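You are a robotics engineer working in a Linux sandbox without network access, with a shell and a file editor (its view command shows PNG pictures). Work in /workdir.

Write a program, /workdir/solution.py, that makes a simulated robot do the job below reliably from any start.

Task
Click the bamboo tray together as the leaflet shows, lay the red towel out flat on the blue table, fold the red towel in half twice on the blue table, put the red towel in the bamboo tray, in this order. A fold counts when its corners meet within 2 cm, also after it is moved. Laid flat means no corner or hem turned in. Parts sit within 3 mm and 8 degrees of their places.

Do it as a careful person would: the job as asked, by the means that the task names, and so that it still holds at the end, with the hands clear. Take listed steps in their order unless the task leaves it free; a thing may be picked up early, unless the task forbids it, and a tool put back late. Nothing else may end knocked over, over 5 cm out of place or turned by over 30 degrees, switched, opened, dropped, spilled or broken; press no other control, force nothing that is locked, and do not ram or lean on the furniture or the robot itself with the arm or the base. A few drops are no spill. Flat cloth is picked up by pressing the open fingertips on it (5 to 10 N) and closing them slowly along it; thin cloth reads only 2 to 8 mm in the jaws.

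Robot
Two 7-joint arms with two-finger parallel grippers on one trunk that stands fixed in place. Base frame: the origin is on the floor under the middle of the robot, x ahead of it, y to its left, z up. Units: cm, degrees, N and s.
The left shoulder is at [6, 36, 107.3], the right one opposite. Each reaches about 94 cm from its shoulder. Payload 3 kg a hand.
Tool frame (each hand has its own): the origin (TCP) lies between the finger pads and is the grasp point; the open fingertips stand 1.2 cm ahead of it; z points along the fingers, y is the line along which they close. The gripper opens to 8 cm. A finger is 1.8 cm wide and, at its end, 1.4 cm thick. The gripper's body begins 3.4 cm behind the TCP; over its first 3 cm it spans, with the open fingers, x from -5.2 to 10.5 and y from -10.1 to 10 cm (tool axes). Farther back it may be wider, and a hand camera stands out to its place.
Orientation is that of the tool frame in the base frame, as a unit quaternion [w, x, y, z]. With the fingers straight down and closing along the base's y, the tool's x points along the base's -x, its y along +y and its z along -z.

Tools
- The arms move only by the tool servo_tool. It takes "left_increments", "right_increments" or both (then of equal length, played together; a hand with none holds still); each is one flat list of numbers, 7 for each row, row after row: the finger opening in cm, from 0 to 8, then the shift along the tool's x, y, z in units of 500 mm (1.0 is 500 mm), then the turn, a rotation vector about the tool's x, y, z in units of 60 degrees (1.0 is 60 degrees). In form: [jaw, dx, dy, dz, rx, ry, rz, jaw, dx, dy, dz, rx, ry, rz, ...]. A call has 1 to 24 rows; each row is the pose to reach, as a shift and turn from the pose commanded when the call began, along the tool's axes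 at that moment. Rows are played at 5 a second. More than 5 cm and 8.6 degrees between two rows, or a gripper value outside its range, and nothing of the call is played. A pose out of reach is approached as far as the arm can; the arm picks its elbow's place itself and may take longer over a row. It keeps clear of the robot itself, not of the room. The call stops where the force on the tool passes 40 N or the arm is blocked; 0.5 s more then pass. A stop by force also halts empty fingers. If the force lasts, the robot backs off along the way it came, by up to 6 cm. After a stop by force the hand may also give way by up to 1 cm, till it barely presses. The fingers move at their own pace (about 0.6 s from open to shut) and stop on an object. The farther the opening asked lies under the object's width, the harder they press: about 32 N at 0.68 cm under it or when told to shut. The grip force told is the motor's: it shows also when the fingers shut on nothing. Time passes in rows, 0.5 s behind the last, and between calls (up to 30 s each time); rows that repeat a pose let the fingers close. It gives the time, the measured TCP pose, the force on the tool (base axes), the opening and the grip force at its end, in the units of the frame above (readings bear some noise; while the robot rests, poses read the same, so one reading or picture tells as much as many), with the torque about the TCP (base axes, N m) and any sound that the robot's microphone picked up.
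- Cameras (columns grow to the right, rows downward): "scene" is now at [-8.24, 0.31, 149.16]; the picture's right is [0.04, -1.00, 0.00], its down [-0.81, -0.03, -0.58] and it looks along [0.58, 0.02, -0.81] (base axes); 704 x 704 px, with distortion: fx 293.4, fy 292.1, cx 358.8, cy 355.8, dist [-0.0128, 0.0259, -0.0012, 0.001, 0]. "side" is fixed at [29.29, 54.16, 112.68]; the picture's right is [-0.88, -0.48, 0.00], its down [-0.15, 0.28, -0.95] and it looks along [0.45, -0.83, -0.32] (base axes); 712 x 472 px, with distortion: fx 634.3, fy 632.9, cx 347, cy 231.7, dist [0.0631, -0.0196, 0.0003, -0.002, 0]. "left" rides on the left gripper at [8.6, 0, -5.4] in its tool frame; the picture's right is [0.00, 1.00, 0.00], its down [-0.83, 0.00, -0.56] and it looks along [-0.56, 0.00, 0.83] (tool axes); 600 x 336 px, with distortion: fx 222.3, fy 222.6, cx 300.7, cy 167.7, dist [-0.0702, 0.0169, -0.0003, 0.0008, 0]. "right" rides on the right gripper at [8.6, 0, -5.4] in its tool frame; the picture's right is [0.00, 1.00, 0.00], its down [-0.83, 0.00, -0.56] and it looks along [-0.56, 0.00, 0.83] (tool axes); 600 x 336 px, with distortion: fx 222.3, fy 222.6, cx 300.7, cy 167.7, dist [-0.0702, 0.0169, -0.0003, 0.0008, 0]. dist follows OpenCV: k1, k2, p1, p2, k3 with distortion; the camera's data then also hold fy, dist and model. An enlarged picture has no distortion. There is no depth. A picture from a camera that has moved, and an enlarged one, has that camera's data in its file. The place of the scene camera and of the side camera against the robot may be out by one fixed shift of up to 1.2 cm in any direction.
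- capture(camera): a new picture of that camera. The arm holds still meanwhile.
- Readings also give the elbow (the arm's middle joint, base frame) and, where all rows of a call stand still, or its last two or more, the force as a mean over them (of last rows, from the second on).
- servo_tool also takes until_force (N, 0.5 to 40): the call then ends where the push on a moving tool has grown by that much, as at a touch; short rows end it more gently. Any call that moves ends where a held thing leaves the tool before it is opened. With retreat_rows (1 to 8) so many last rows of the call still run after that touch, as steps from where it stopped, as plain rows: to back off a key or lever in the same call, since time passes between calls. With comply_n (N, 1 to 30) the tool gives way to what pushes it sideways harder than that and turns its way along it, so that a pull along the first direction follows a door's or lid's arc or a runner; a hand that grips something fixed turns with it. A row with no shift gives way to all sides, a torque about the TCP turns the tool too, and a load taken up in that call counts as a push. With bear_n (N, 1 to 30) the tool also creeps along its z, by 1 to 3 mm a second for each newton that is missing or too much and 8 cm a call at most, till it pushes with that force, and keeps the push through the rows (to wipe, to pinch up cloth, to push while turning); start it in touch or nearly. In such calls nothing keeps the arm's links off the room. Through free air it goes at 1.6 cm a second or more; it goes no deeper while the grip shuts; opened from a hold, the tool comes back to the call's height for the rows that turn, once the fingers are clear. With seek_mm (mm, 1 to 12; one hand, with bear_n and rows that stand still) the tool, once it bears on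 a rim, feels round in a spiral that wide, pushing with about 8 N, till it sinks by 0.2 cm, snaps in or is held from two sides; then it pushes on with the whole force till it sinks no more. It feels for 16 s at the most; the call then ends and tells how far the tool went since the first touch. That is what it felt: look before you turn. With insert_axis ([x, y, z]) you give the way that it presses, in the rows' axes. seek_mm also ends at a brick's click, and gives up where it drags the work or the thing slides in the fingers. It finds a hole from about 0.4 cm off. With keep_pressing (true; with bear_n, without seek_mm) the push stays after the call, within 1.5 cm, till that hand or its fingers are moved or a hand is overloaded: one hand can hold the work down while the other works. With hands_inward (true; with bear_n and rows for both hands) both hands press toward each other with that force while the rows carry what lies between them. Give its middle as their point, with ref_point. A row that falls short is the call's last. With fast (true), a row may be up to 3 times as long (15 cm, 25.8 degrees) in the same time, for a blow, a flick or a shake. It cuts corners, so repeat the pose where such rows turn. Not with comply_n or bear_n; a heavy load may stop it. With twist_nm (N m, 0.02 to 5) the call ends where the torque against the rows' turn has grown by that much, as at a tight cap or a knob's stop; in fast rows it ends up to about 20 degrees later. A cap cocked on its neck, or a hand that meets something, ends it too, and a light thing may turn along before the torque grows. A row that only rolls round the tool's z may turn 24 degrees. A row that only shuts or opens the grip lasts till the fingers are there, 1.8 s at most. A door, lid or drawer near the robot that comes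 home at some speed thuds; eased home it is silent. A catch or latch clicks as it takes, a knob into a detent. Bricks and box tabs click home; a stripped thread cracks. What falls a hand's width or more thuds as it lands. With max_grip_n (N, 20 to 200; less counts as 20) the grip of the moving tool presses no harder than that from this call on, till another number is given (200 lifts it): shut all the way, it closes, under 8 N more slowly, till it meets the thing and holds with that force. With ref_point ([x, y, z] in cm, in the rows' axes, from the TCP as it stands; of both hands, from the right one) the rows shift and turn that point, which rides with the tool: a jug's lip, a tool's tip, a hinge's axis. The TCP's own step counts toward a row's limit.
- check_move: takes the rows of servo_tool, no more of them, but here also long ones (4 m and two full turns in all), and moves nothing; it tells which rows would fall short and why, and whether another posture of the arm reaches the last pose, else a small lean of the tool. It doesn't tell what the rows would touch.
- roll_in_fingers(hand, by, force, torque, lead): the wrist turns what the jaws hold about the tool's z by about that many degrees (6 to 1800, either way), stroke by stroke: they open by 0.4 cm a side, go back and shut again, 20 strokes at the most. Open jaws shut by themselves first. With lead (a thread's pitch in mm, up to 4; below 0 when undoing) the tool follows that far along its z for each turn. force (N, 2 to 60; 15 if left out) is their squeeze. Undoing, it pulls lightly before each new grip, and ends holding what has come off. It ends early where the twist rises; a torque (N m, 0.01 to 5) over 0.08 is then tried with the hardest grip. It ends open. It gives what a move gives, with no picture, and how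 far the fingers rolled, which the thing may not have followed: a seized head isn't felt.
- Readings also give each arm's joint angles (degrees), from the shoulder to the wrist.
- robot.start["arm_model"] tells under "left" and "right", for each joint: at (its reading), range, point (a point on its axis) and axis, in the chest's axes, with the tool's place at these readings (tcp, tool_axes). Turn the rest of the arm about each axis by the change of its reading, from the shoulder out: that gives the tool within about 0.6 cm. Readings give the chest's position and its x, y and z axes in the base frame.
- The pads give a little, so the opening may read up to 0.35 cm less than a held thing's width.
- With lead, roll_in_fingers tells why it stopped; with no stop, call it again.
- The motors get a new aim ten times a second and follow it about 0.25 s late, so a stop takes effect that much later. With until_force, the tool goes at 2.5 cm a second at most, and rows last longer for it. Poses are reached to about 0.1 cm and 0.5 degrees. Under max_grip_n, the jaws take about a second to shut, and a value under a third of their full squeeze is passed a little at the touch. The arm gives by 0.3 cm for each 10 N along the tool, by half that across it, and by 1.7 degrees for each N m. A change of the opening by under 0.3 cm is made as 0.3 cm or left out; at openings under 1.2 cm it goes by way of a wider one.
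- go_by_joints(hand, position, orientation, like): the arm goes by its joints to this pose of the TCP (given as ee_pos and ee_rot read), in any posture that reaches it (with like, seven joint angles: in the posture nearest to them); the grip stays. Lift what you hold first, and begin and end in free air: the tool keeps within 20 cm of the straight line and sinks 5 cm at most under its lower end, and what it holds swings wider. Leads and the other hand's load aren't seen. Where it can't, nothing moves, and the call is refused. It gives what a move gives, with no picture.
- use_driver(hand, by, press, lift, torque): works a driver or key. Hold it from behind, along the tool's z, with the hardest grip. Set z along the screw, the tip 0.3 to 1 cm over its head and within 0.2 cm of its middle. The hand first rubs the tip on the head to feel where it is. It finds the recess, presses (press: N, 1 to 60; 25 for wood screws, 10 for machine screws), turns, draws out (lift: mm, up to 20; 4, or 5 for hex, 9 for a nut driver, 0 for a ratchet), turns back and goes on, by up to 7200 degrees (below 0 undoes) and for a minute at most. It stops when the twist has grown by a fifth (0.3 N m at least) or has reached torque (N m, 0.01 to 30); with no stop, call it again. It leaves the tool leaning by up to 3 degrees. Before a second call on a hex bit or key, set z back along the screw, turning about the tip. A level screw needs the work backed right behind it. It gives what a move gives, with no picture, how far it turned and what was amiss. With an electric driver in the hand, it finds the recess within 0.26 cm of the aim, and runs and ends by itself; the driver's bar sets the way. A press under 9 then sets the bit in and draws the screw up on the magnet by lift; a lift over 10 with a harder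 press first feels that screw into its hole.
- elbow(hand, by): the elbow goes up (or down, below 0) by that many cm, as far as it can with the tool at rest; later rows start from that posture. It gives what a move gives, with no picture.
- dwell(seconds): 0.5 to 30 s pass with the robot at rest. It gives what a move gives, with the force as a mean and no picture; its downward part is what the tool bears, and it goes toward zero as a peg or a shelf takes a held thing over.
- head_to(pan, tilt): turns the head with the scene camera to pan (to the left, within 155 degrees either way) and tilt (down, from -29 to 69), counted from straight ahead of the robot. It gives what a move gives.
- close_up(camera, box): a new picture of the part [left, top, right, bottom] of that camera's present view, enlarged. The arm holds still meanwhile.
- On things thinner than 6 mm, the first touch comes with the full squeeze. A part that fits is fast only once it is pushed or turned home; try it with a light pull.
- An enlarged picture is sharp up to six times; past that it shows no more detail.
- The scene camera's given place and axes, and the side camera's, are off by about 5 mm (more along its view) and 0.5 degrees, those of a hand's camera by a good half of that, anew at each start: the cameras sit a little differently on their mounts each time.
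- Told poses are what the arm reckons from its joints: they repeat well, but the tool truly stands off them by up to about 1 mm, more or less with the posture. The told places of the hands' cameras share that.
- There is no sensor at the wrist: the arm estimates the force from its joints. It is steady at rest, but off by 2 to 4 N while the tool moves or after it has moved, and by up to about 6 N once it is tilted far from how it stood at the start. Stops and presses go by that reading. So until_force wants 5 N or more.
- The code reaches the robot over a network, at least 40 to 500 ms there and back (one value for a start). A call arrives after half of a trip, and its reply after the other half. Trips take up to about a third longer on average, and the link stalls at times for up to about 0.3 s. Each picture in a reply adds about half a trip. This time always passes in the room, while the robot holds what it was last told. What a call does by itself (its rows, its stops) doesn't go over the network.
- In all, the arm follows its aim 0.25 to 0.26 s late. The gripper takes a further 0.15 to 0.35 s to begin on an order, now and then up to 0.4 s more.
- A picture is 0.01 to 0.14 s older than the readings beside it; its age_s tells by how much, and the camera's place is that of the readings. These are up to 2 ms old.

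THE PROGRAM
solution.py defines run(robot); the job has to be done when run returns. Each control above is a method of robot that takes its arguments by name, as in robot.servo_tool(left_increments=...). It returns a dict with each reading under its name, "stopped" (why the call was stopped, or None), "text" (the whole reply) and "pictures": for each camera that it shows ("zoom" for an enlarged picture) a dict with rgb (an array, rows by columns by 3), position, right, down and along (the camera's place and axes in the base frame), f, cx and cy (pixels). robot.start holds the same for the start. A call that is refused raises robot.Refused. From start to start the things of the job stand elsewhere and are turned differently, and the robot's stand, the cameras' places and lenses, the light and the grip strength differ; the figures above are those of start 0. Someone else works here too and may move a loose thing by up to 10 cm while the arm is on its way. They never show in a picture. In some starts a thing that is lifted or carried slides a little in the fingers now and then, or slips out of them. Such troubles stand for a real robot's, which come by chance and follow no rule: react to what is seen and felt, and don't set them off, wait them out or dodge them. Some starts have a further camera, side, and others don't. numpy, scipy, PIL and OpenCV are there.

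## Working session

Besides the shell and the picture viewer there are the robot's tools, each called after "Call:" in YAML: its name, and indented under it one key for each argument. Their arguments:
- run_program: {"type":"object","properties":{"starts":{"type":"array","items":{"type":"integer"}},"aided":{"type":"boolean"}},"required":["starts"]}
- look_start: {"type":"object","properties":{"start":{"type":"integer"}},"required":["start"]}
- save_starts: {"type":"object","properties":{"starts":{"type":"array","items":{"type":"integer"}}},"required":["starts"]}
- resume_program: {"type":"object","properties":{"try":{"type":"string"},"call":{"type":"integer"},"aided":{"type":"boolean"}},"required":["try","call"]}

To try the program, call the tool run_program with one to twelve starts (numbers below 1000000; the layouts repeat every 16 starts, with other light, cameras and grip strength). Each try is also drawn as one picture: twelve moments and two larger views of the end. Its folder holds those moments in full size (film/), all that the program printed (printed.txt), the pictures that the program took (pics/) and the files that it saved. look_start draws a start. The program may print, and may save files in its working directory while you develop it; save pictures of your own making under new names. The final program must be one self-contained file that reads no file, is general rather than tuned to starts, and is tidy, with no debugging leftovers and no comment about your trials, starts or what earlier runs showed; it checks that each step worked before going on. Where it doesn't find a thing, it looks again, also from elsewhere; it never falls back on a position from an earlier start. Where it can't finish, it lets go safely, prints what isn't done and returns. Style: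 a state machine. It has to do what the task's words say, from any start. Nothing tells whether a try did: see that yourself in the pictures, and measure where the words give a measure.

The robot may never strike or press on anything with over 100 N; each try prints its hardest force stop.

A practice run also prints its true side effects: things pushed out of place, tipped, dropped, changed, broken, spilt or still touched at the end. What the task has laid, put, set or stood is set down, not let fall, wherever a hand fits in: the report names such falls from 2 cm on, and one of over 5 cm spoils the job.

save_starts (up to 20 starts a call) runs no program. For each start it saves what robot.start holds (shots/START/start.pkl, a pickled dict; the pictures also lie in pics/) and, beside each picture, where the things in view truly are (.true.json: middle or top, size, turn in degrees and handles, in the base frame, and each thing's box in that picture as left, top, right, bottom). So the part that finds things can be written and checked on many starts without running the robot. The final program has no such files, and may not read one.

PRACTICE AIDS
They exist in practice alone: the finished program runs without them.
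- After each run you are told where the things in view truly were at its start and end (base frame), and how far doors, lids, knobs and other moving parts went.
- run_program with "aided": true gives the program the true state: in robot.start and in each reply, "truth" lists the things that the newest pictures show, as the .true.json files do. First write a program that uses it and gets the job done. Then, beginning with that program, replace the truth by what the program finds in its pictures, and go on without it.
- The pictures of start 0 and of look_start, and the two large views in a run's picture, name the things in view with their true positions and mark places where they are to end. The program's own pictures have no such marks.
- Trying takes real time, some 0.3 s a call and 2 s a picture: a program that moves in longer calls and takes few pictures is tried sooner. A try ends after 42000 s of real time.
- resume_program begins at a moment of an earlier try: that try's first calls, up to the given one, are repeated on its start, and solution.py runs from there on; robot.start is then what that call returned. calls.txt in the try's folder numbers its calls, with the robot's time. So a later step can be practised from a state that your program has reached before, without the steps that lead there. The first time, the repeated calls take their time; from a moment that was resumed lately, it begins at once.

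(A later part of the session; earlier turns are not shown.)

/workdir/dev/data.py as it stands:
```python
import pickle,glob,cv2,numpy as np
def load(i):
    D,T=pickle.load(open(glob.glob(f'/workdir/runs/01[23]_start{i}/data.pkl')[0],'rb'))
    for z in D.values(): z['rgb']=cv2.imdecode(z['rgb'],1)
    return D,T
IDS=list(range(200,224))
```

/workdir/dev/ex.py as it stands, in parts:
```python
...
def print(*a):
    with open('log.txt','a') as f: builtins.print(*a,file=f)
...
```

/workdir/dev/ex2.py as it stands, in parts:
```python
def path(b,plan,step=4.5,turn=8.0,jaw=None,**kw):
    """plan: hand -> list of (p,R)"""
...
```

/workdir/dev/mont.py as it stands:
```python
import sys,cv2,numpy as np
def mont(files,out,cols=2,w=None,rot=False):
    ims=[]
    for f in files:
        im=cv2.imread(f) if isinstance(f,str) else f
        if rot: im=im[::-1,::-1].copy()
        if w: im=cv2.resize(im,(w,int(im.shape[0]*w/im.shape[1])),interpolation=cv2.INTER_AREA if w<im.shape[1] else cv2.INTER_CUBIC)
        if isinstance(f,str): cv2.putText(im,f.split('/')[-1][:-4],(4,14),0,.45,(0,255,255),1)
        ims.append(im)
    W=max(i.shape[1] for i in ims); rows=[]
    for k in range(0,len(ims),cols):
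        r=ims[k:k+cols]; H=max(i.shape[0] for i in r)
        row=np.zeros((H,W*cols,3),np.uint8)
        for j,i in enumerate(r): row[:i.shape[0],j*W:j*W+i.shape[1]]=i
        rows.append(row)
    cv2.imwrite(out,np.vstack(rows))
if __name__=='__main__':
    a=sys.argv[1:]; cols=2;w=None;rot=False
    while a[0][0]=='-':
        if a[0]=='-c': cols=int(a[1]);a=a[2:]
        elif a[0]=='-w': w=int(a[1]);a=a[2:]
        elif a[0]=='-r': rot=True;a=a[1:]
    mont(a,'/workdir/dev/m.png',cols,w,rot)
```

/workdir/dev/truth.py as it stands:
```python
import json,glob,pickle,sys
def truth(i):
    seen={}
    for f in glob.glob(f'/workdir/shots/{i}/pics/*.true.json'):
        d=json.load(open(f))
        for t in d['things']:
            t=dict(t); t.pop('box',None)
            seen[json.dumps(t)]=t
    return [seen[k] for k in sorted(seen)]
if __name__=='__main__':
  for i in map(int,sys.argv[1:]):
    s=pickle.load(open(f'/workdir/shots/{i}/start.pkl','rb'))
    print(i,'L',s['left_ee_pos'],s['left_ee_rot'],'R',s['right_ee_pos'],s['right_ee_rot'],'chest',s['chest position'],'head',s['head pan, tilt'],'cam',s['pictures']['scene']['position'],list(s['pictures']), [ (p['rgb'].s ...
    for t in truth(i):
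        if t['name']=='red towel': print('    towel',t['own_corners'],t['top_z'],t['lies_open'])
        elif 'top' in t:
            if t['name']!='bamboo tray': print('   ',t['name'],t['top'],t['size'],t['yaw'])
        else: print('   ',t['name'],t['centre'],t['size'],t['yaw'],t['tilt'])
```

```bash
cd /workdir; python3 dev/truth.py 0 1 2 3 4 5 6 7 8 9 10 11 12 13 14 15
```

```text
0 L [48.0, 6.73, 101.44] [0.0, 0.0, 1.0, 0.0] R [41.08, -40.36, 107.73] [-0.001, -0.001, 1.0, 0.0] chest [0.0, 0.02, 107.3] head [2.1, 54.5] cam [ -8.24   0.31 149.16] ['scene', 'right', 'left', 'side'] [((704, 704), 293.4), ((336, 600), 222.3), ((336, 600), 222.3), ((472, 712), 634.3)]
    back board [76.8, -27.6, 76.6] [14.0, 1.2, 5.2] -92.0 0
    bamboo tray [73.0, -53.0, 75.7] [24.8, 32.8, 3.5] -104.0 0
    black side rail [51.1, -20.6, 74.8] [1.6, 14.8, 3.5] -170.0 94
    black side rail [76.1, -12.9, 74.8] [1.6, 14.8, 3.5] -117.0 94
    blue table [81.5, -15.0, 74.0] [128.0, 70.0] -90.0
    name block [67.9, -29.5, 76.1] [8.0, 1.2, 4.2] -69.0 0
    towel [[49.5, -12.9, 74.1], [84.3, -14.3, 76.0], [87.9, 34.9, 74.1], [52.5, 37.0, 74.1]] 76.0 1.0
1 L [48.16, 5.95, 103.86] [0.0, 0.0, 1.0, 0.0] R [46.78, -35.17, 98.47] [0.0, 0.0, 1.0, 0.0] chest [0.01, -0.0, 107.31] head [-2.8, 51.2] cam [ -7.85  -0.41 149.63] ['scene', 'right', 'left', 'side'] [((704, 704), 338.5), ((336, 600), 222.3), ((336, 600), 222.3), ((472, 712), 616.6)]
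    back board [66.3, -9.3, 76.7] [14.0, 1.2, 5.2] -92.0 1
    bamboo tray [58.2, -40.5, 75.7] [24.8, 32.8, 3.5] 73.0 0
    black side rail [40.4, -14.1, 75.7] [1.6, 14.8, 3.5] -119.0 0
    black side rail [74.2, -6.9, 74.8] [1.6, 14.8, 3.5] 10.0 94
    blue table [66.5, -5.0, 74.0] [128.0, 70.0] -90.0
    name block [56.6, -13.0, 76.1] [8.0, 1.2, 4.2] -89.0 0
    towel [[31.8, -3.6, 74.1], [66.9, -8.9, 74.1], [75.3, 39.5, 74.1], [40.2, 45.7, 74.1]] 74.9 1.0
2 L [63.7, 19.47, 98.36] [0.001, -0.001, 1.0, 0.0] R [58.87, -36.9, 97.89] [0.0, -0.001, 1.0, 0.0] chest [-0.0, -0.0, 107.3] head [0.9, 46.1] cam [-7.2800e+00  1.3000e-01  1.5042e+02] ['scene', 'right', 'left', 'side'] [((704, 704), 334.1), ((336, 600), 222.3), ((336, 600), 222.3), ((472, 712), 634.3)]
    back board [64.8, -7.1, 76.6] [14.0, 1.2, 5.2] -109.0 0
    bamboo tray [66.9, -37.5, 75.7] [24.8, 32.8, 3.5] 35.0 0
    black side rail [49.9, -11.4, 74.8] [1.6, 14.8, 3.5] 86.0 94
    black side rail [50.4, -4.5, 74.8] [1.6, 14.8, 3.5] 86.0 94
    blue table [76.5, 0.0, 74.0] [128.0, 70.0] -90.0
    leaflet [100.6, -0.8, 87.3] [42.0, 19.3, 26.5] -90.0 0
    name block [71.9, -3.6, 76.2] [8.0, 1.2, 4.2] -118.0 1
    towel [[45.8, -0.7, 74.1], [81.2, -0.6, 74.1], [81.4, 49.2, 74.1], [45.9, 49.3, 74.1]] 74.2 1.0
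3 L [52.14, 11.83, 106.92] [0.0, 0.0, 1.0, 0.0] R [51.14, -28.52, 106.15] [0.0, 0.0, 1.0, 0.0] chest [0.0, -0.01, 107.29] head [-4.5, 37.7] cam [ -6.56  -0.77 151.82] ['scene', 'right', 'left', 'side'] [((704, 704), 276.4), ((336, 600), 222.3), ((336, 600), 222.3), ((472, 712), 625.9)]
    back board [78.5, -9.9, 76.6] [14.0, 1.2, 5.2] -61.0 0
    bamboo tray [64.5, -40.5, 75.7] [24.8, 32.8, 3.5] 79.0 0
    black side rail [58.4, -17.8, 74.8] [1.6, 14.8, 3.5] -100.0 94
    blue table [76.5, -5.0, 74.0] [128.0, 70.0] -90.0
    name block [50.6, -4.5, 76.2] [8.0, 1.2, 4.2] -173.0 1
    towel [[52.9, -6.9, 74.1], [86.9, 1.2, 74.4], [75.5, 49.8, 74.1], [41.0, 41.4, 74.1]] 75.9 1.0
4 L [55.64, 13.78, 106.06] [0.0, -0.001, 1.0, 0.0] R [54.29, -23.32, 103.89] [0.0, -0.001, 1.0, 0.0] chest [-0.01, 0.0, 107.28] head [-0.9, 51.0] cam [-7.8100e+00 -1.3000e-01  1.4967e+02] ['scene', 'right', 'left', 'side'] [((704, 704), 359.0), ((336, 600), 222.3), ((336, 600), 222.3), ((472, 712), 619.9)]
    back board [67.3, -5.2, 76.6] [14.0, 1.2, 5.2] -83.0 0
    bamboo tray [60.2, -40.1, 75.7] [24.8, 32.8, 3.5] 30.0 0
    black side rail [46.3, -0.1, 74.8] [1.6, 14.8, 3.5] -93.0 94
    black side rail [57.2, -9.5, 74.8] [1.6, 14.8, 3.5] 180.0 94
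    blue table [71.5, 0.0, 74.0] [128.0, 70.0] -90.0
    leaflet [92.3, 0.7, 87.3] [42.0, 19.3, 26.5] -95.0 0
    name block [72.2, -3.0, 76.1] [8.0, 1.2, 4.2] -103.0 0
    towel [[49.6, 30.2, 76.2], [51.1, 10.4, 74.1], [70.0, 12.7, 74.5], [70.1, 26.8, 74.1]] 80.2 0.23
5 L [61.43, 19.81, 97.98] [-0.001, -0.001, 1.0, 0.0] R [57.39, -30.55, 102.47] [0.0, -0.001, 1.0, 0.0] chest [-0.0, -0.01, 107.32] head [-1.1, 57.7] cam [-8.6500e+00 -1.4000e-01  1.4871e+02] ['scene', 'right', 'left', 'side'] [((704, 704), 352.7), ((336, 600), 222.3), ((336, 600), 222.3), ((472, 712), 634.3)]
    back board [73.8, -6.5, 76.6] [14.0, 1.2, 5.2] -96.0 0
    bamboo tray [57.3, -37.8, 75.7] [24.8, 32.8, 3.5] 75.0 0
    black side rail [49.1, -0.9, 74.8] [1.6, 14.8, 3.5] -136.0 94
    black side rail [54.4, -14.7, 74.8] [1.6, 14.8, 3.5] 115.0 94
    blue table [71.5, 0.0, 74.0] [128.0, 70.0] -90.0
    leaflet [91.1, 0.8, 87.3] [42.0, 19.3, 26.5] -85.0 0
    name block [67.5, -9.2, 76.1] [8.0, 1.2, 4.2] -56.0 0
    towel [[47.7, -5.0, 75.8], [81.3, 4.8, 75.2], [67.5, 52.7, 74.1], [33.5, 42.6, 73.8]] 76.4 1.0
6 L [56.68, 13.37, 106.63] [0.0, 0.0, 1.0, 0.0] R [57.71, -31.66, 108.48] [0.0, -0.001, 1.0, 0.0] chest [0.01, 0.02, 107.3] head [-4.6, 51.5] cam [ -7.9   -0.69 149.59] ['scene', 'right', 'left', 'side'] [((704, 704), 278.0), ((336, 600), 222.3), ((336, 600), 222.3), ((472, 712), 634.3)]
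    back board [75.6, -14.5, 76.6] [14.0, 1.2, 5.2] -64.0 0
    bamboo tray [71.5, -47.8, 75.7] [24.8, 32.8, 3.5] 87.0 0
    black side rail [59.7, -13.1, 74.8] [1.6, 14.8, 3.5] 65.0 94
    black side rail [68.0, 1.6, 74.8] [1.6, 14.8, 3.5] -95.0 94
    blue table [76.5, -5.0, 74.0] [128.0, 70.0] -90.0
    leaflet [92.9, 1.9, 87.3] [42.0, 19.3, 26.5] -83.0 0
    name block [59.4, -23.1, 76.1] [8.0, 1.2, 4.2] -168.0 0
    towel [[54.6, 25.2, 76.2], [56.1, 5.4, 74.1], [75.0, 7.8, 74.5], [75.1, 21.8, 74.1]] 80.2 0.23
7 L [57.97, 13.51, 104.64] [0.0, 0.0, 1.0, 0.0] R [57.0, -34.09, 99.11] [0.0, 0.0, 1.0, 0.0] chest [-0.02, -0.0, 107.3] head [-3.4, 48.6] cam [ -7.56  -0.52 150.04] ['scene', 'right', 'left', 'side'] [((704, 704), 280.2), ((336, 600), 222.3), ((336, 600), 222.3), ((472, 712), 634.3)]
    back board [71.9, -5.4, 76.6] [14.0, 1.2, 5.2] -70.0 0
    bamboo tray [56.5, -39.9, 75.7] [24.8, 32.8, 3.5] 6.0 0
    black side rail [48.9, 0.1, 74.8] [1.6, 14.8, 3.5] -88.0 94
    black side rail [57.9, -12.3, 74.8] [1.6, 14.8, 3.5] -43.0 94
    blue table [71.5, -5.0, 74.0] [128.0, 70.0] -90.0
    leaflet [89.6, -12.5, 87.3] [42.0, 19.3, 26.5] -82.0 0
    name block [62.8, -3.0, 76.1] [8.0, 1.2, 4.2] 10.0 0
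    towel [[49.6, 25.2, 76.2], [51.1, 5.4, 74.1], [70.0, 7.7, 74.5], [70.1, 21.8, 74.1]] 80.2 0.23
8 L [40.82, 4.62, 108.58] [0.0, -0.001, 1.0, 0.0] R [49.24, -38.14, 102.53] [0.0, -0.001, 1.0, 0.0] chest [0.0, -0.01, 107.31] head [-5.0, 47.8] cam [ -7.5   -0.78 150.15] ['scene', 'right', 'left', 'side'] [((704, 704), 347.7), ((336, 600), 222.3), ((336, 600), 222.3), ((472, 712), 572.0)]
    back board [70.4, -18.9, 76.6] [14.0, 1.2, 5.2] -84.0 0
    bamboo tray [63.9, -47.9, 75.7] [24.8, 32.8, 3.5] -11.0 0
    black side rail [43.3, -19.7, 74.8] [1.6, 14.8, 3.5] 38.0 94
    black side rail [61.4, -16.2, 74.8] [1.6, 14.8, 3.5] 142.0 94
    blue table [71.5, -15.0, 74.0] [128.0, 70.0] -90.0
    name block [79.3, -24.4, 76.1] [8.0, 1.2, 4.2] 34.0 0
    towel [[48.7, -18.4, 74.1], [82.8, -10.1, 74.1], [71.3, 38.5, 74.1], [36.8, 30.2, 74.1]] 76.0 1.0
9 L [50.24, 17.37, 100.84] [0.0, -0.001, 1.0, 0.0] R [53.42, -28.39, 100.68] [0.001, 0.0, 1.0, 0.0] chest [0.02, -0.01, 107.31] head [3.9, 36.5] cam [ -6.45   0.68 152.03] ['scene', 'right', 'left', 'side'] [((704, 704), 278.5), ((336, 600), 222.3), ((336, 600), 222.3), ((472, 712), 634.3)]
    back board [76.1, 1.5, 76.6] [14.0, 1.2, 5.2] -78.0 0
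    bamboo tray [68.0, -25.5, 75.7] [24.8, 32.8, 3.5] -89.0 0
    black side rail [51.6, -5.8, 75.7] [1.6, 14.8, 3.5] -83.0 0
    black side rail [64.1, 10.3, 74.8] [1.6, 14.8, 3.5] 99.0 94
    blue table [76.5, 5.0, 74.0] [128.0, 70.0] -90.0
    leaflet [91.2, 11.2, 87.3] [42.0, 19.3, 26.5] -93.0 0
    name block [71.4, -9.1, 76.1] [8.0, 1.2, 4.2] -176.0 0
    towel [[54.6, 35.2, 76.2], [56.1, 15.4, 74.1], [75.0, 17.7, 74.5], [75.1, 31.8, 74.1]] 80.2 0.23
10 L [52.85, 13.99, 100.06] [-0.001, -0.002, 1.0, 0.0] R [52.44, -35.53, 108.37] [0.0, -0.001, 1.0, 0.0] chest [0.02, -0.02, 107.28] head [-4.6, 44.3] cam [ -7.14  -0.75 150.71] ['scene', 'right', 'left', 'side'] [((704, 704), 278.1), ((336, 600), 222.3), ((336, 600), 222.3), ((472, 712), 634.3)]
    back board [72.8, -8.7, 76.6] [14.0, 1.2, 5.2] -81.0 0
    bamboo tray [61.8, -47.8, 75.7] [24.8, 32.8, 3.5] 172.0 0
    black side rail [53.4, -20.7, 74.8] [1.6, 14.8, 3.5] -115.0 94
    black side rail [58.3, -5.4, 74.8] [1.6, 14.8, 3.5] 95.0 94
    name block [80.6, -15.3, 76.1] [8.0, 1.2, 4.2] 27.0 0
    towel [[54.6, 20.2, 76.2], [56.1, 0.4, 74.1], [75.0, 2.7, 74.5], [75.1, 16.8, 74.1]] 80.2 0.23
11 L [49.54, 13.65, 101.04] [0.0, 0.0, 1.0, 0.0] R [48.84, -29.74, 105.27] [0.0, 0.0, 1.0, 0.0] chest [-0.0, 0.0, 107.31] head [1.5, 56.0] cam [ -8.43   0.2  148.94] ['scene', 'right', 'left', 'side'] [((704, 704), 276.9), ((336, 600), 222.3), ((336, 600), 222.3), ((472, 712), 615.1)]
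    back board [76.5, 0.2, 76.6] [14.0, 1.2, 5.2] -80.0 0
    bamboo tray [62.7, -31.3, 75.7] [24.8, 32.8, 3.5] 179.0 0
    black side rail [58.7, 2.6, 74.8] [1.6, 14.8, 3.5] -69.0 94
    black side rail [63.3, -7.7, 74.8] [1.6, 14.8, 3.5] -103.0 94
    blue table [76.5, 0.0, 74.0] [128.0, 70.0] -90.0
    name block [84.3, -12.3, 76.1] [8.0, 1.2, 4.2] 156.0 0
    towel [[54.6, 30.2, 76.2], [56.1, 10.4, 74.1], [75.0, 12.7, 74.5], [75.1, 26.8, 74.1]] 80.2 0.23
12 L [49.89, 12.76, 103.68] [0.0, 0.0, 1.0, 0.0] R [52.65, -29.17, 100.62] [0.001, -0.001, 1.0, 0.0] chest [-0.0, -0.0, 107.32] head [-0.8, 54.2] cam [-8.200e+00 -1.200e-01  1.492e+02] ['scene', 'right', 'left', 'side'] [((704, 704), 276.4), ((336, 600), 222.3), ((336, 600), 222.3), ((472, 712), 634.3)]
    back board [78.6, -11.7, 76.6] [14.0, 1.2, 5.2] -56.0 0
    bamboo tray [65.8, -38.8, 75.7] [24.8, 32.8, 3.5] 168.0 0
    black side rail [62.1, -9.8, 74.8] [1.6, 14.8, 3.5] -104.0 94
    black side rail [64.0, 1.1, 74.8] [1.6, 14.8, 3.5] 69.0 94
    blue table [76.5, 0.0, 74.0] [128.0, 70.0] -90.0
    name block [48.2, 6.2, 76.1] [8.0, 1.2, 4.2] -33.0 0
    towel [[56.3, -5.3, 74.1], [89.8, 4.9, 74.1], [74.6, 52.5, 74.1], [40.9, 41.7, 74.1]] 75.9 1.0
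13 L [58.08, 20.94, 99.36] [0.0, 0.0, 1.0, 0.0] R [52.55, -22.95, 108.19] [0.0, -0.001, 1.0, 0.0] chest [0.0, -0.0, 107.31] head [4.5, 50.8] cam [ -7.81   0.67 149.71] ['scene', 'right', 'left', 'side'] [((704, 704), 314.6), ((336, 600), 222.3), ((336, 600), 222.3), ((472, 712), 602.1)]
    back board [77.5, -0.6, 76.6] [14.0, 1.2, 5.2] -86.0 0
    bamboo tray [68.3, -33.5, 75.7] [24.8, 32.8, 3.5] -17.0 0
    black side rail [56.3, 10.6, 74.8] [1.6, 14.8, 3.5] -84.0 94
    black side rail [56.9, -6.3, 74.8] [1.6, 14.8, 3.5] -111.0 94
    blue table [76.5, 5.0, 74.0] [128.0, 70.0] -90.0
    leaflet [90.5, 8.6, 87.3] [42.0, 19.3, 26.5] -91.0 0
    name block [74.1, 3.6, 76.1] [8.0, 1.2, 4.2] 92.0 0
    towel [[54.6, 35.2, 76.2], [56.1, 15.4, 74.1], [75.0, 17.8, 74.5], [75.1, 31.8, 74.1]] 80.2 0.23
14 L [63.39, 20.85, 98.6] [0.0, 0.0, 1.0, 0.0] R [54.36, -30.77, 102.73] [0.0, 0.0, 1.0, 0.0] chest [-0.0, -0.0, 107.31] head [-2.6, 47.3] cam [ -7.42  -0.42 150.24] ['scene', 'right', 'left', 'side'] [((704, 704), 297.1), ((336, 600), 222.3), ((336, 600), 222.3), ((472, 712), 619.2)]
    back board [83.8, -10.7, 76.6] [14.0, 1.2, 5.2] -94.0 0
    bamboo tray [75.2, -42.1, 75.7] [24.8, 32.8, 3.5] 173.0 0
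    black side rail [58.5, -4.8, 74.8] [1.6, 14.8, 3.5] 95.0 94
    black side rail [61.2, -18.8, 74.8] [1.6, 14.8, 3.5] -97.0 94
    blue table [81.5, -5.0, 74.0] [128.0, 70.0] -90.0
    leaflet [99.9, -0.9, 87.3] [42.0, 19.3, 26.5] -91.0 0
    name block [72.6, -15.4, 76.1] [8.0, 1.2, 4.2] 92.0 0
    towel [[42.5, 3.4, 69.2], [71.1, -10.8, 74.1], [92.2, 34.5, 74.1], [59.8, 49.0, 74.1]] 76.3 1.0
15 L [63.25, 4.31, 100.13] [0.0, 0.0, 1.0, 0.0] R [50.38, -39.26, 99.38] [0.0, 0.0, 1.0, 0.0] chest [0.02, -0.02, 107.3] head [-4.3, 50.1] cam [ -7.74  -0.65 149.81] ['scene', 'right', 'left', 'side'] [((704, 704), 360.2), ((336, 600), 222.3), ((336, 600), 222.3), ((472, 712), 620.8)]
    back board [76.5, -15.5, 76.6] [14.0, 1.2, 5.2] -115.0 0
    bamboo tray [67.3, -50.5, 75.7] [24.8, 32.8, 3.5] -105.0 0
    black side rail [48.9, -25.7, 74.8] [1.6, 14.8, 3.5] 131.0 94
    black side rail [52.8, -10.2, 74.8] [1.6, 14.8, 3.5] 79.0 94
    blue table [76.5, -15.0, 74.0] [128.0, 70.0] -90.0
    leaflet [97.0, -10.9, 87.3] [42.0, 19.3, 26.5] -89.0 0
    name block [62.4, -28.2, 76.1] [8.0, 1.2, 4.2] 123.0 0
    towel [[54.7, 15.1, 76.2], [56.1, -4.6, 74.1], [75.0, -2.3, 74.5], [75.1, 11.8, 74.1]] 80.2 0.23
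```

View /workdir/start0/pics/000_scene.png

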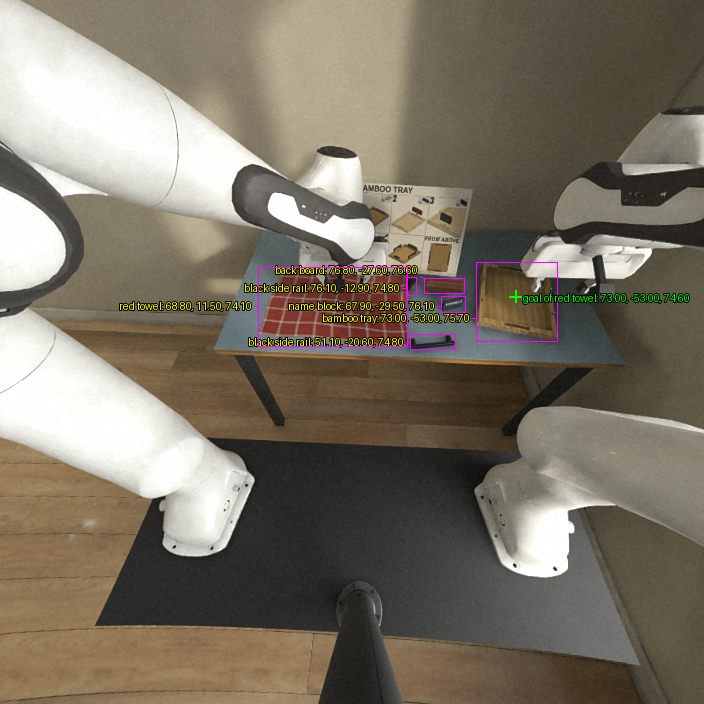

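```bash
cd /workdir/dev; python3 -c "
from data import *
from mont import mont
mont([load(i)[0]['wide']['rgb'] for i in range(208,224)],'m.png',3,660)
D,T=load(208)
for k,z in D.items(): print(k,z['rgb'].shape,z['f'],[kk for kk in z])
for t in T: print(t)
"
```

```text
wide (704, 704, 3) 375.9 ['position', 'right', 'down', 'along', 'f', 'cx', 'cy', 'age_s', 'rgb', 'pose']
parts (704, 704, 3) 1010.2 ['position', 'right', 'down', 'along', 'f', 'cx', 'cy', 'age_s', 'rgb', 'pose']
towel (704, 704, 3) 698.8 ['position', 'right', 'down', 'along', 'f', 'cx', 'cy', 'age_s', 'rgb', 'pose']
tray0 (332, 600, 3) 345.6 ['position', 'right', 'down', 'along', 'f', 'cx', 'cy', 'age_s', 'rgb', 'pose']
tray1 (332, 600, 3) 293.5 ['position', 'right', 'down', 'along', 'f', 'cx', 'cy', 'age_s', 'rgb', 'pose']
zone (332, 600, 3) 293.5 ['position', 'right', 'down', 'along', 'f', 'cx', 'cy', 'age_s', 'rgb', 'pose']
hover0 (332, 600, 3) 308.1 ['position', 'right', 'down', 'along', 'f', 'cx', 'cy', 'age_s', 'rgb', 'pose']
hover1 (332, 600, 3) 308.1 ['position', 'right', 'down', 'along', 'f', 'cx', 'cy', 'age_s', 'rgb', 'pose']
hover2 (332, 600, 3) 308.1 ['position', 'right', 'down', 'along', 'f', 'cx', 'cy', 'age_s', 'rgb', 'pose']
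hover3 (332, 600, 3) 308.1 ['position', 'right', 'down', 'along', 'f', 'cx', 'cy', 'age_s', 'rgb', 'pose']
ltowel (332, 600, 3) 205.1 ['position', 'right', 'down', 'along', 'f', 'cx', 'cy', 'age_s', 'rgb', 'pose']
{'name': 'bamboo tray', 'centre': [73.0, -53.0, 75.7], 'size': [24.8, 32.8, 3.5], 'yaw': -104.0, 'tilt': 0, 'foot_top_z': [74.0, 77.5]}
{'name': 'back board', 'centre': [76.8, -27.6, 76.6], 'size': [14.0, 1.2, 5.2], 'yaw': -92.0, 'tilt': 0, 'foot_top_z': [74.0, 79.2]}
{'name': 'name block', 'centre': [67.9, -29.5, 76.1], 'size': [8.0, 1.2, 4.2], 'yaw': -69.0, 'tilt': 0, 'foot_top_z': [74.0, 78.2]}
{'name': 'black side rail', 'centre': [76.1, -12.9, 74.8], 'size': [1.6, 14.8, 3.5], 'yaw': -117.0, 'tilt': 94, 'foot_top_z': [73.9, 75.7]}
{'name': 'black side rail', 'centre': [51.1, -20.6, 74.8], 'size': [1.6, 14.8, 3.5], 'yaw': -170.0, 'tilt': 94, 'foot_top_z': [73.9, 75.7]}
{'name': 'red towel', 'centre': [68.8, 11.5, 74.1], 'corners': [[49.5, -12.9, 74.1], [84.3, -14.3, 76.0], [87.9, 34.9, 74.1], [52.5, 37.0, 74.1]], 'top_z': 76.0, 'own_corners': [[49.5, -12.9, 74.1], [84.3, -14.3, 76.0], [87.9, 34.9, 74.1], [52.5, 37.0, 74.1]], 'lies_open': 1.0}
{'name': 'blue table', 'top': [81.5, -15.0, 74.0], 'size': [128.0, 70.0], 'yaw': -90.0}
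{'name': 'bamboo tray', 'top': [73.0, -53.0, 74.6], 'size': [22.0, 28.8], 'yaw': -104.0}
{'name': 'leaflet', 'centre': [96.3, -13.3, 87.3], 'size': [42.0, 19.3, 26.5], 'yaw': -94.0, 'tilt': 0, 'foot_top_z': [74.0, 100.5]}
```

View /workdir/dev/m.png

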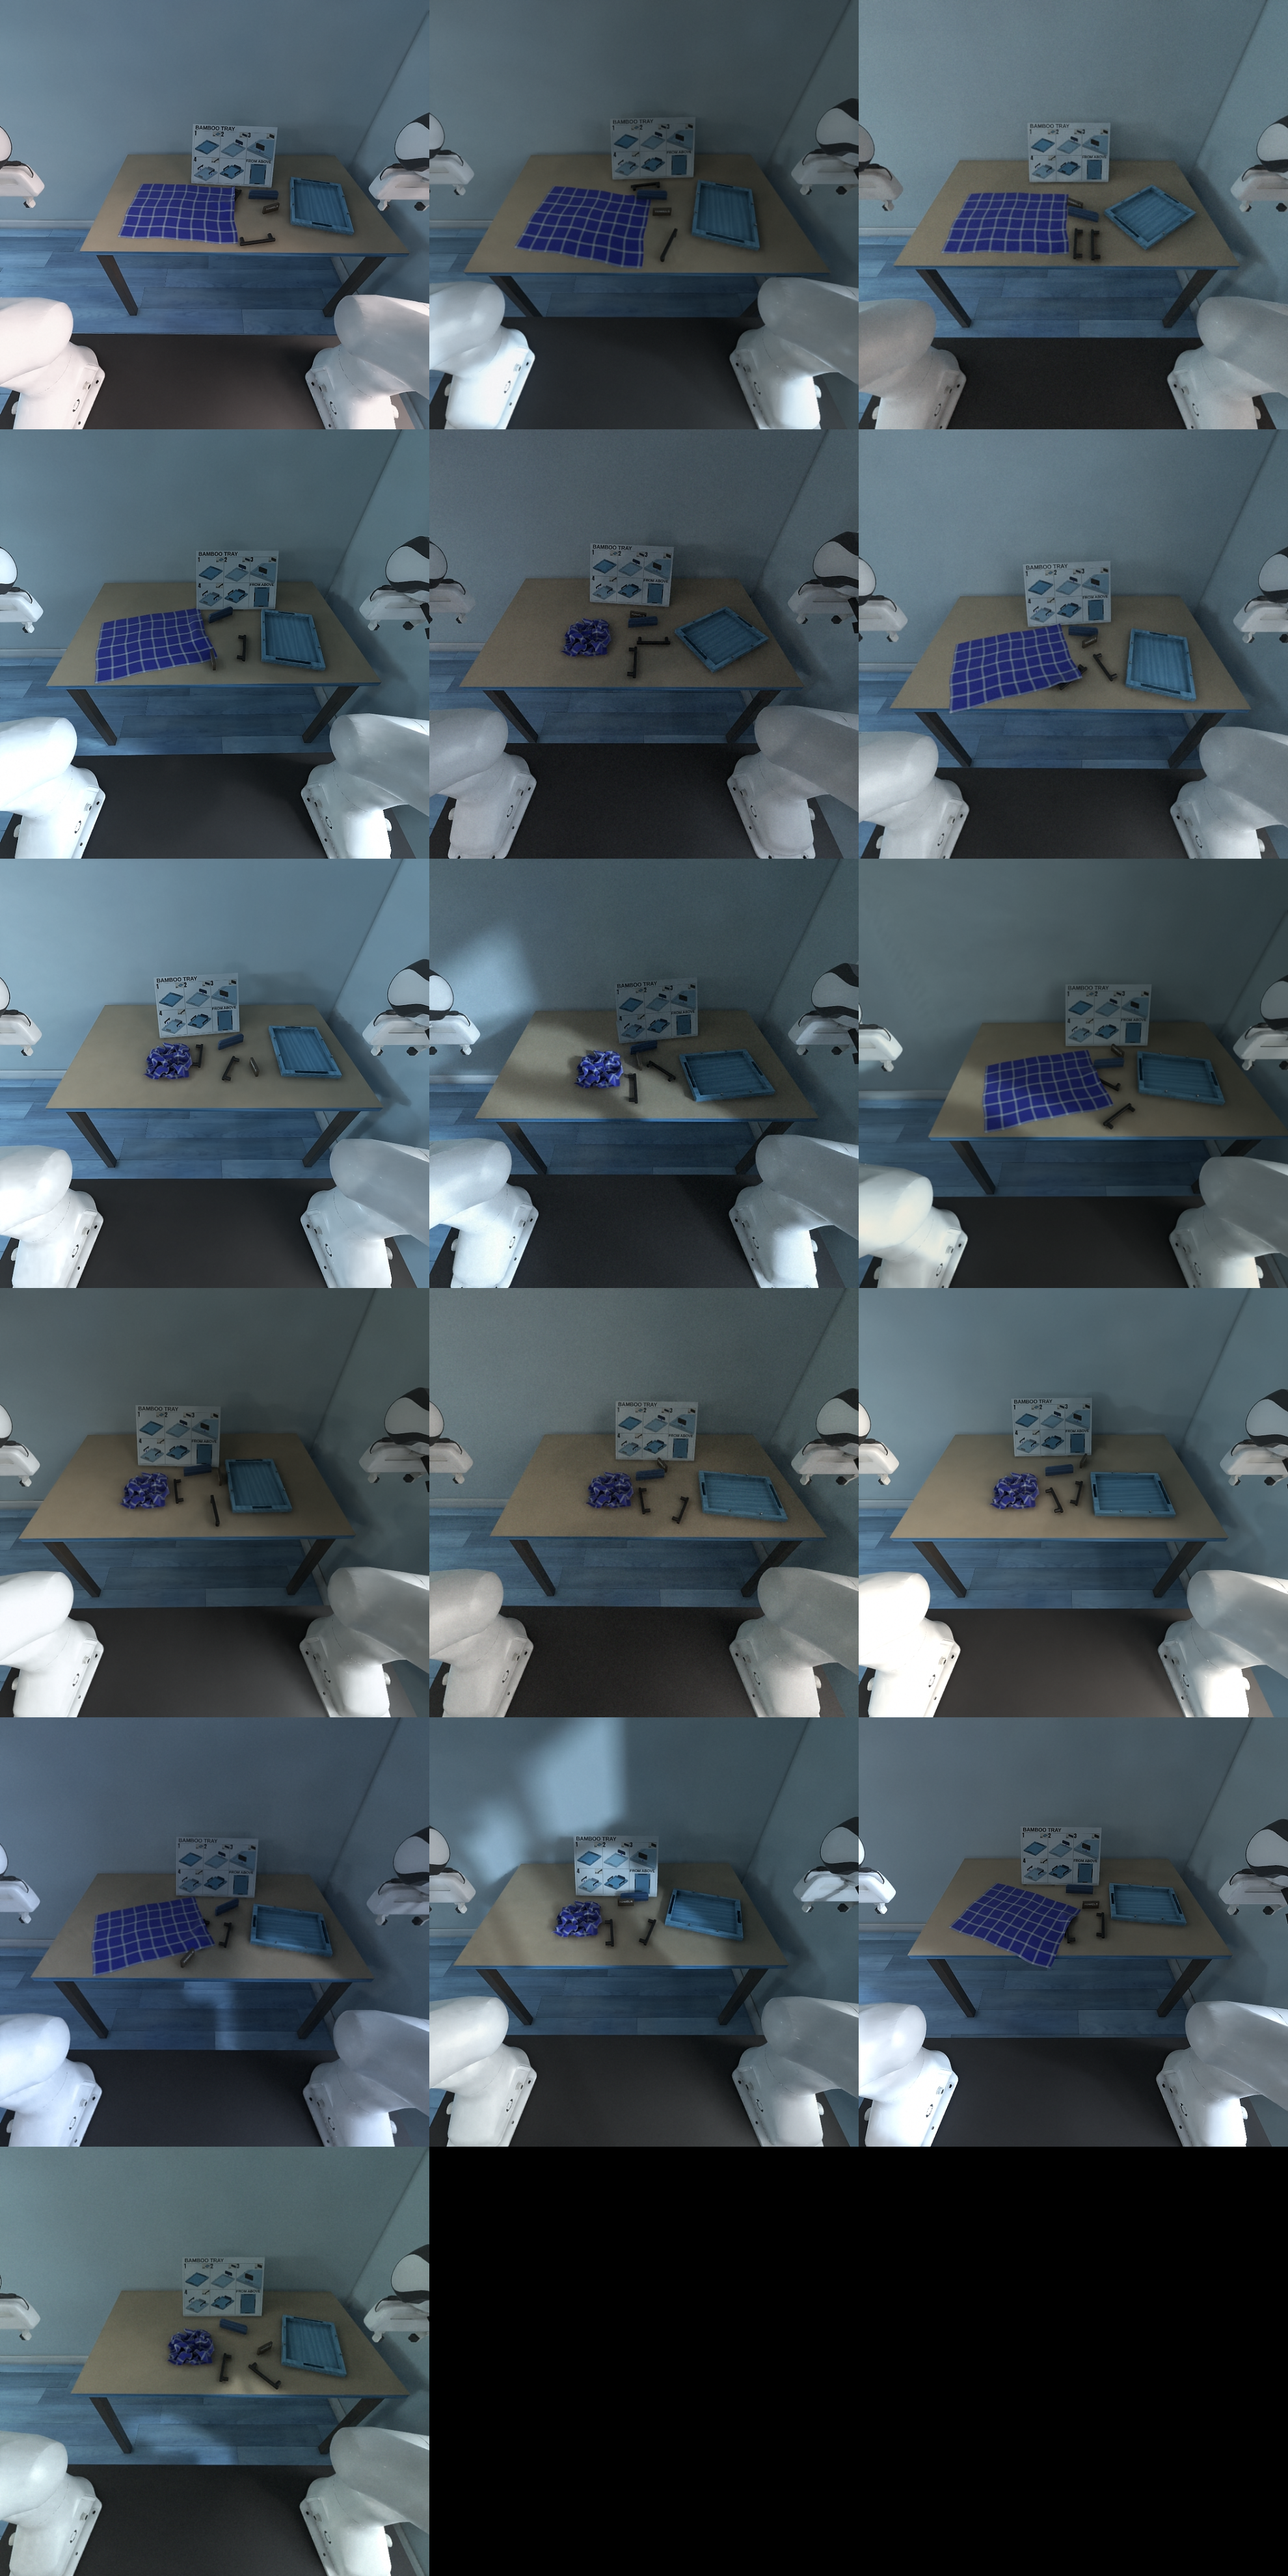

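```bash
cd /workdir; ls runs | head -40; ls runs/001_start0/pics | head -40; python3 - <<'E'
import sys; sys.path.insert(0,'dev')
from data import *
from mont import mont
ims=[load(i)[0]['parts']['rgb'][...,::-1].copy() for i in (221,222,208,213)]
mont(ims,'dev/m.png',2,704)
E
```

```text
002_start2
003_start2
005_start18
005_start34
005_start36
007_start114
007_start130
007_start146
007_start18
007_start2
007_start34
007_start50
007_start66
007_start82
007_start98
008_start114
008_start130
008_start146
008_start162
008_start178
008_start18
008_start2
008_start34
008_start50
008_start66
008_start82
008_start98
009_start0
009_start16
009_start23
009_start7
011_start0
011_start16
011_start24
011_start40
011_start64
011_start8
012_start200
012_start201
012_start202ls: cannot access 'runs/001_start0/pics': No such file or directory
```

View /workdir/dev/m.png

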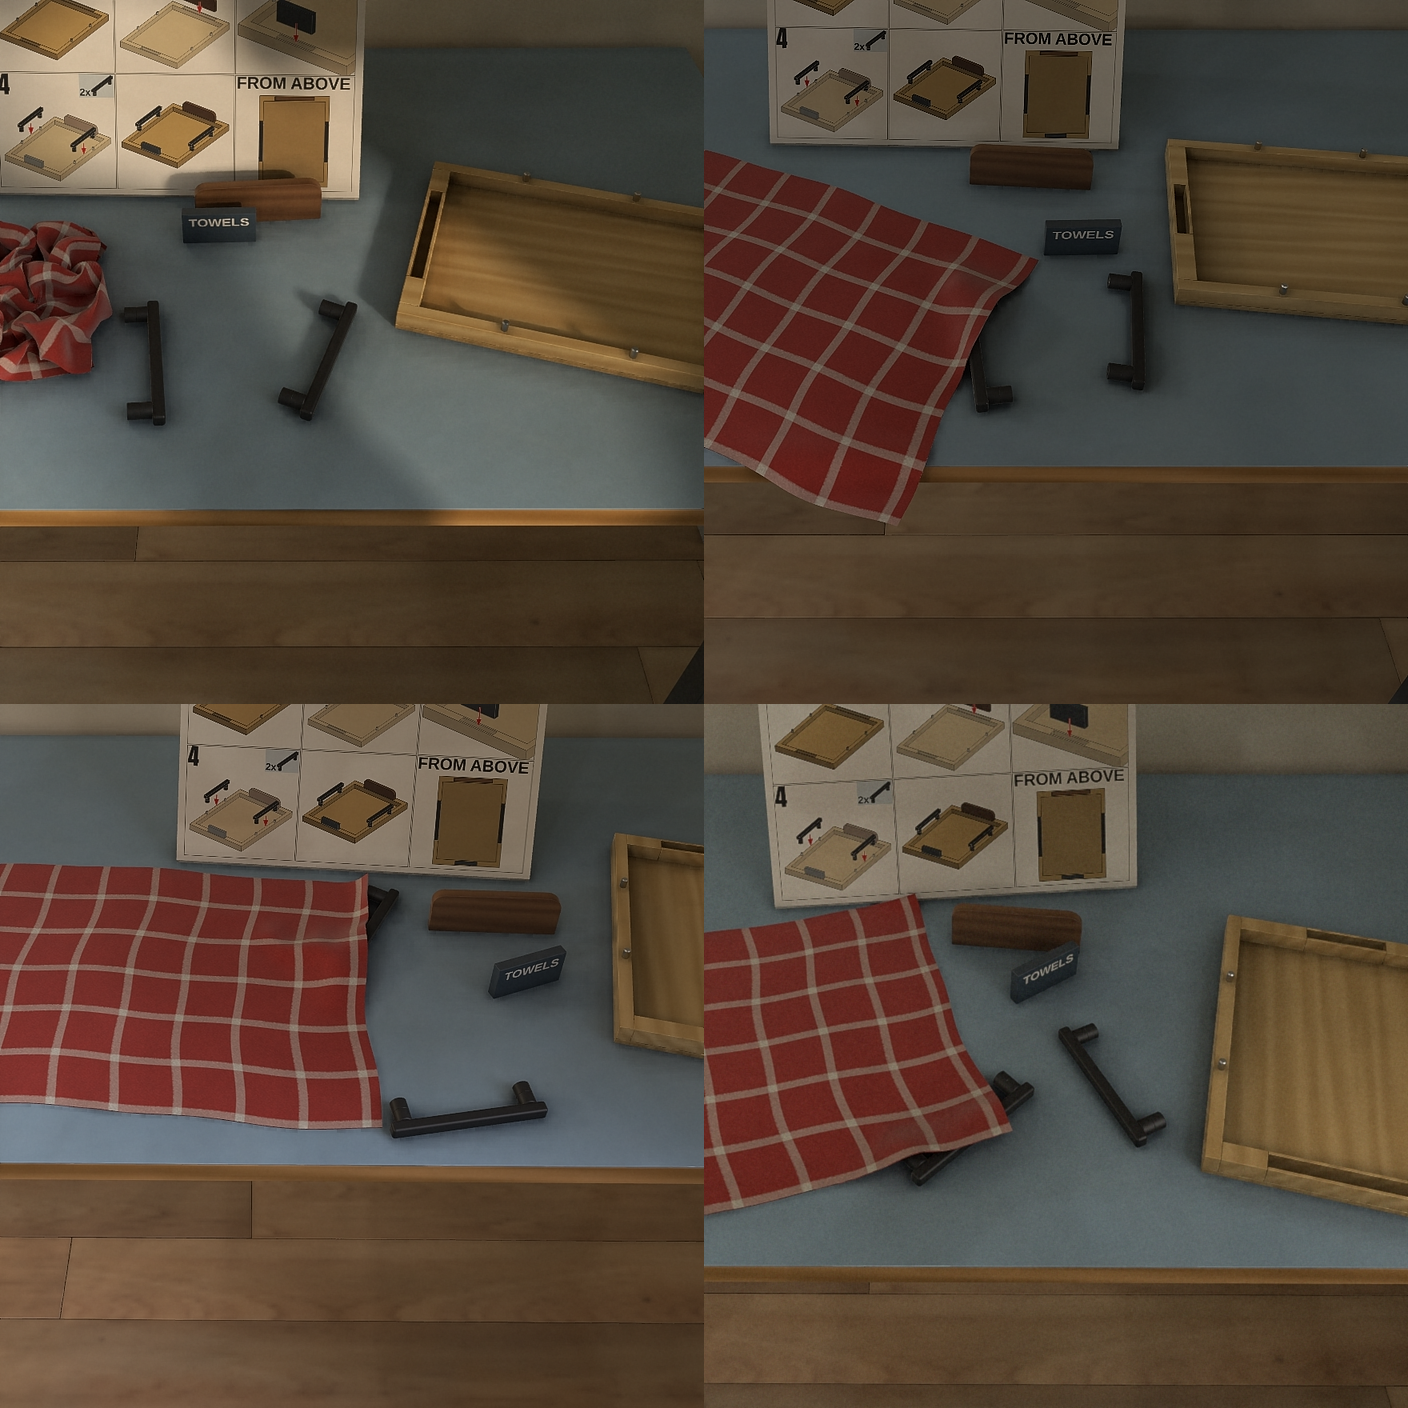

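```bash
cd /workdir; cat > dev/data.py <<'E'
import pickle,glob,cv2,numpy as np
def load(i):
    D,T=pickle.load(open(glob.glob(f'/workdir/runs/01[23]_start{i}/data.pkl')[0],'rb'))
    for z in D.values(): z['rgb']=cv2.imdecode(z['rgb'],1)
    return D,T
IDS=list(range(200,224))
def bgr(z): return np.ascontiguousarray(z['rgb'][...,::-1])
def bright(im,g=0.6): return (255*(im/255.)**g).astype(np.uint8)
E
python3 - <<'E'
import sys; sys.path.insert(0,'dev')
from data import *
from mont import mont
ims=[]
for i in (214,209):
    D,T=load(i)
    ims+=[bright(bgr(D[k])) for k in ('hover0','hover1','hover2','hover3','tray0','tray1')]
mont(ims,'dev/m.png',2,800)
E
```

```text
(no output)
```

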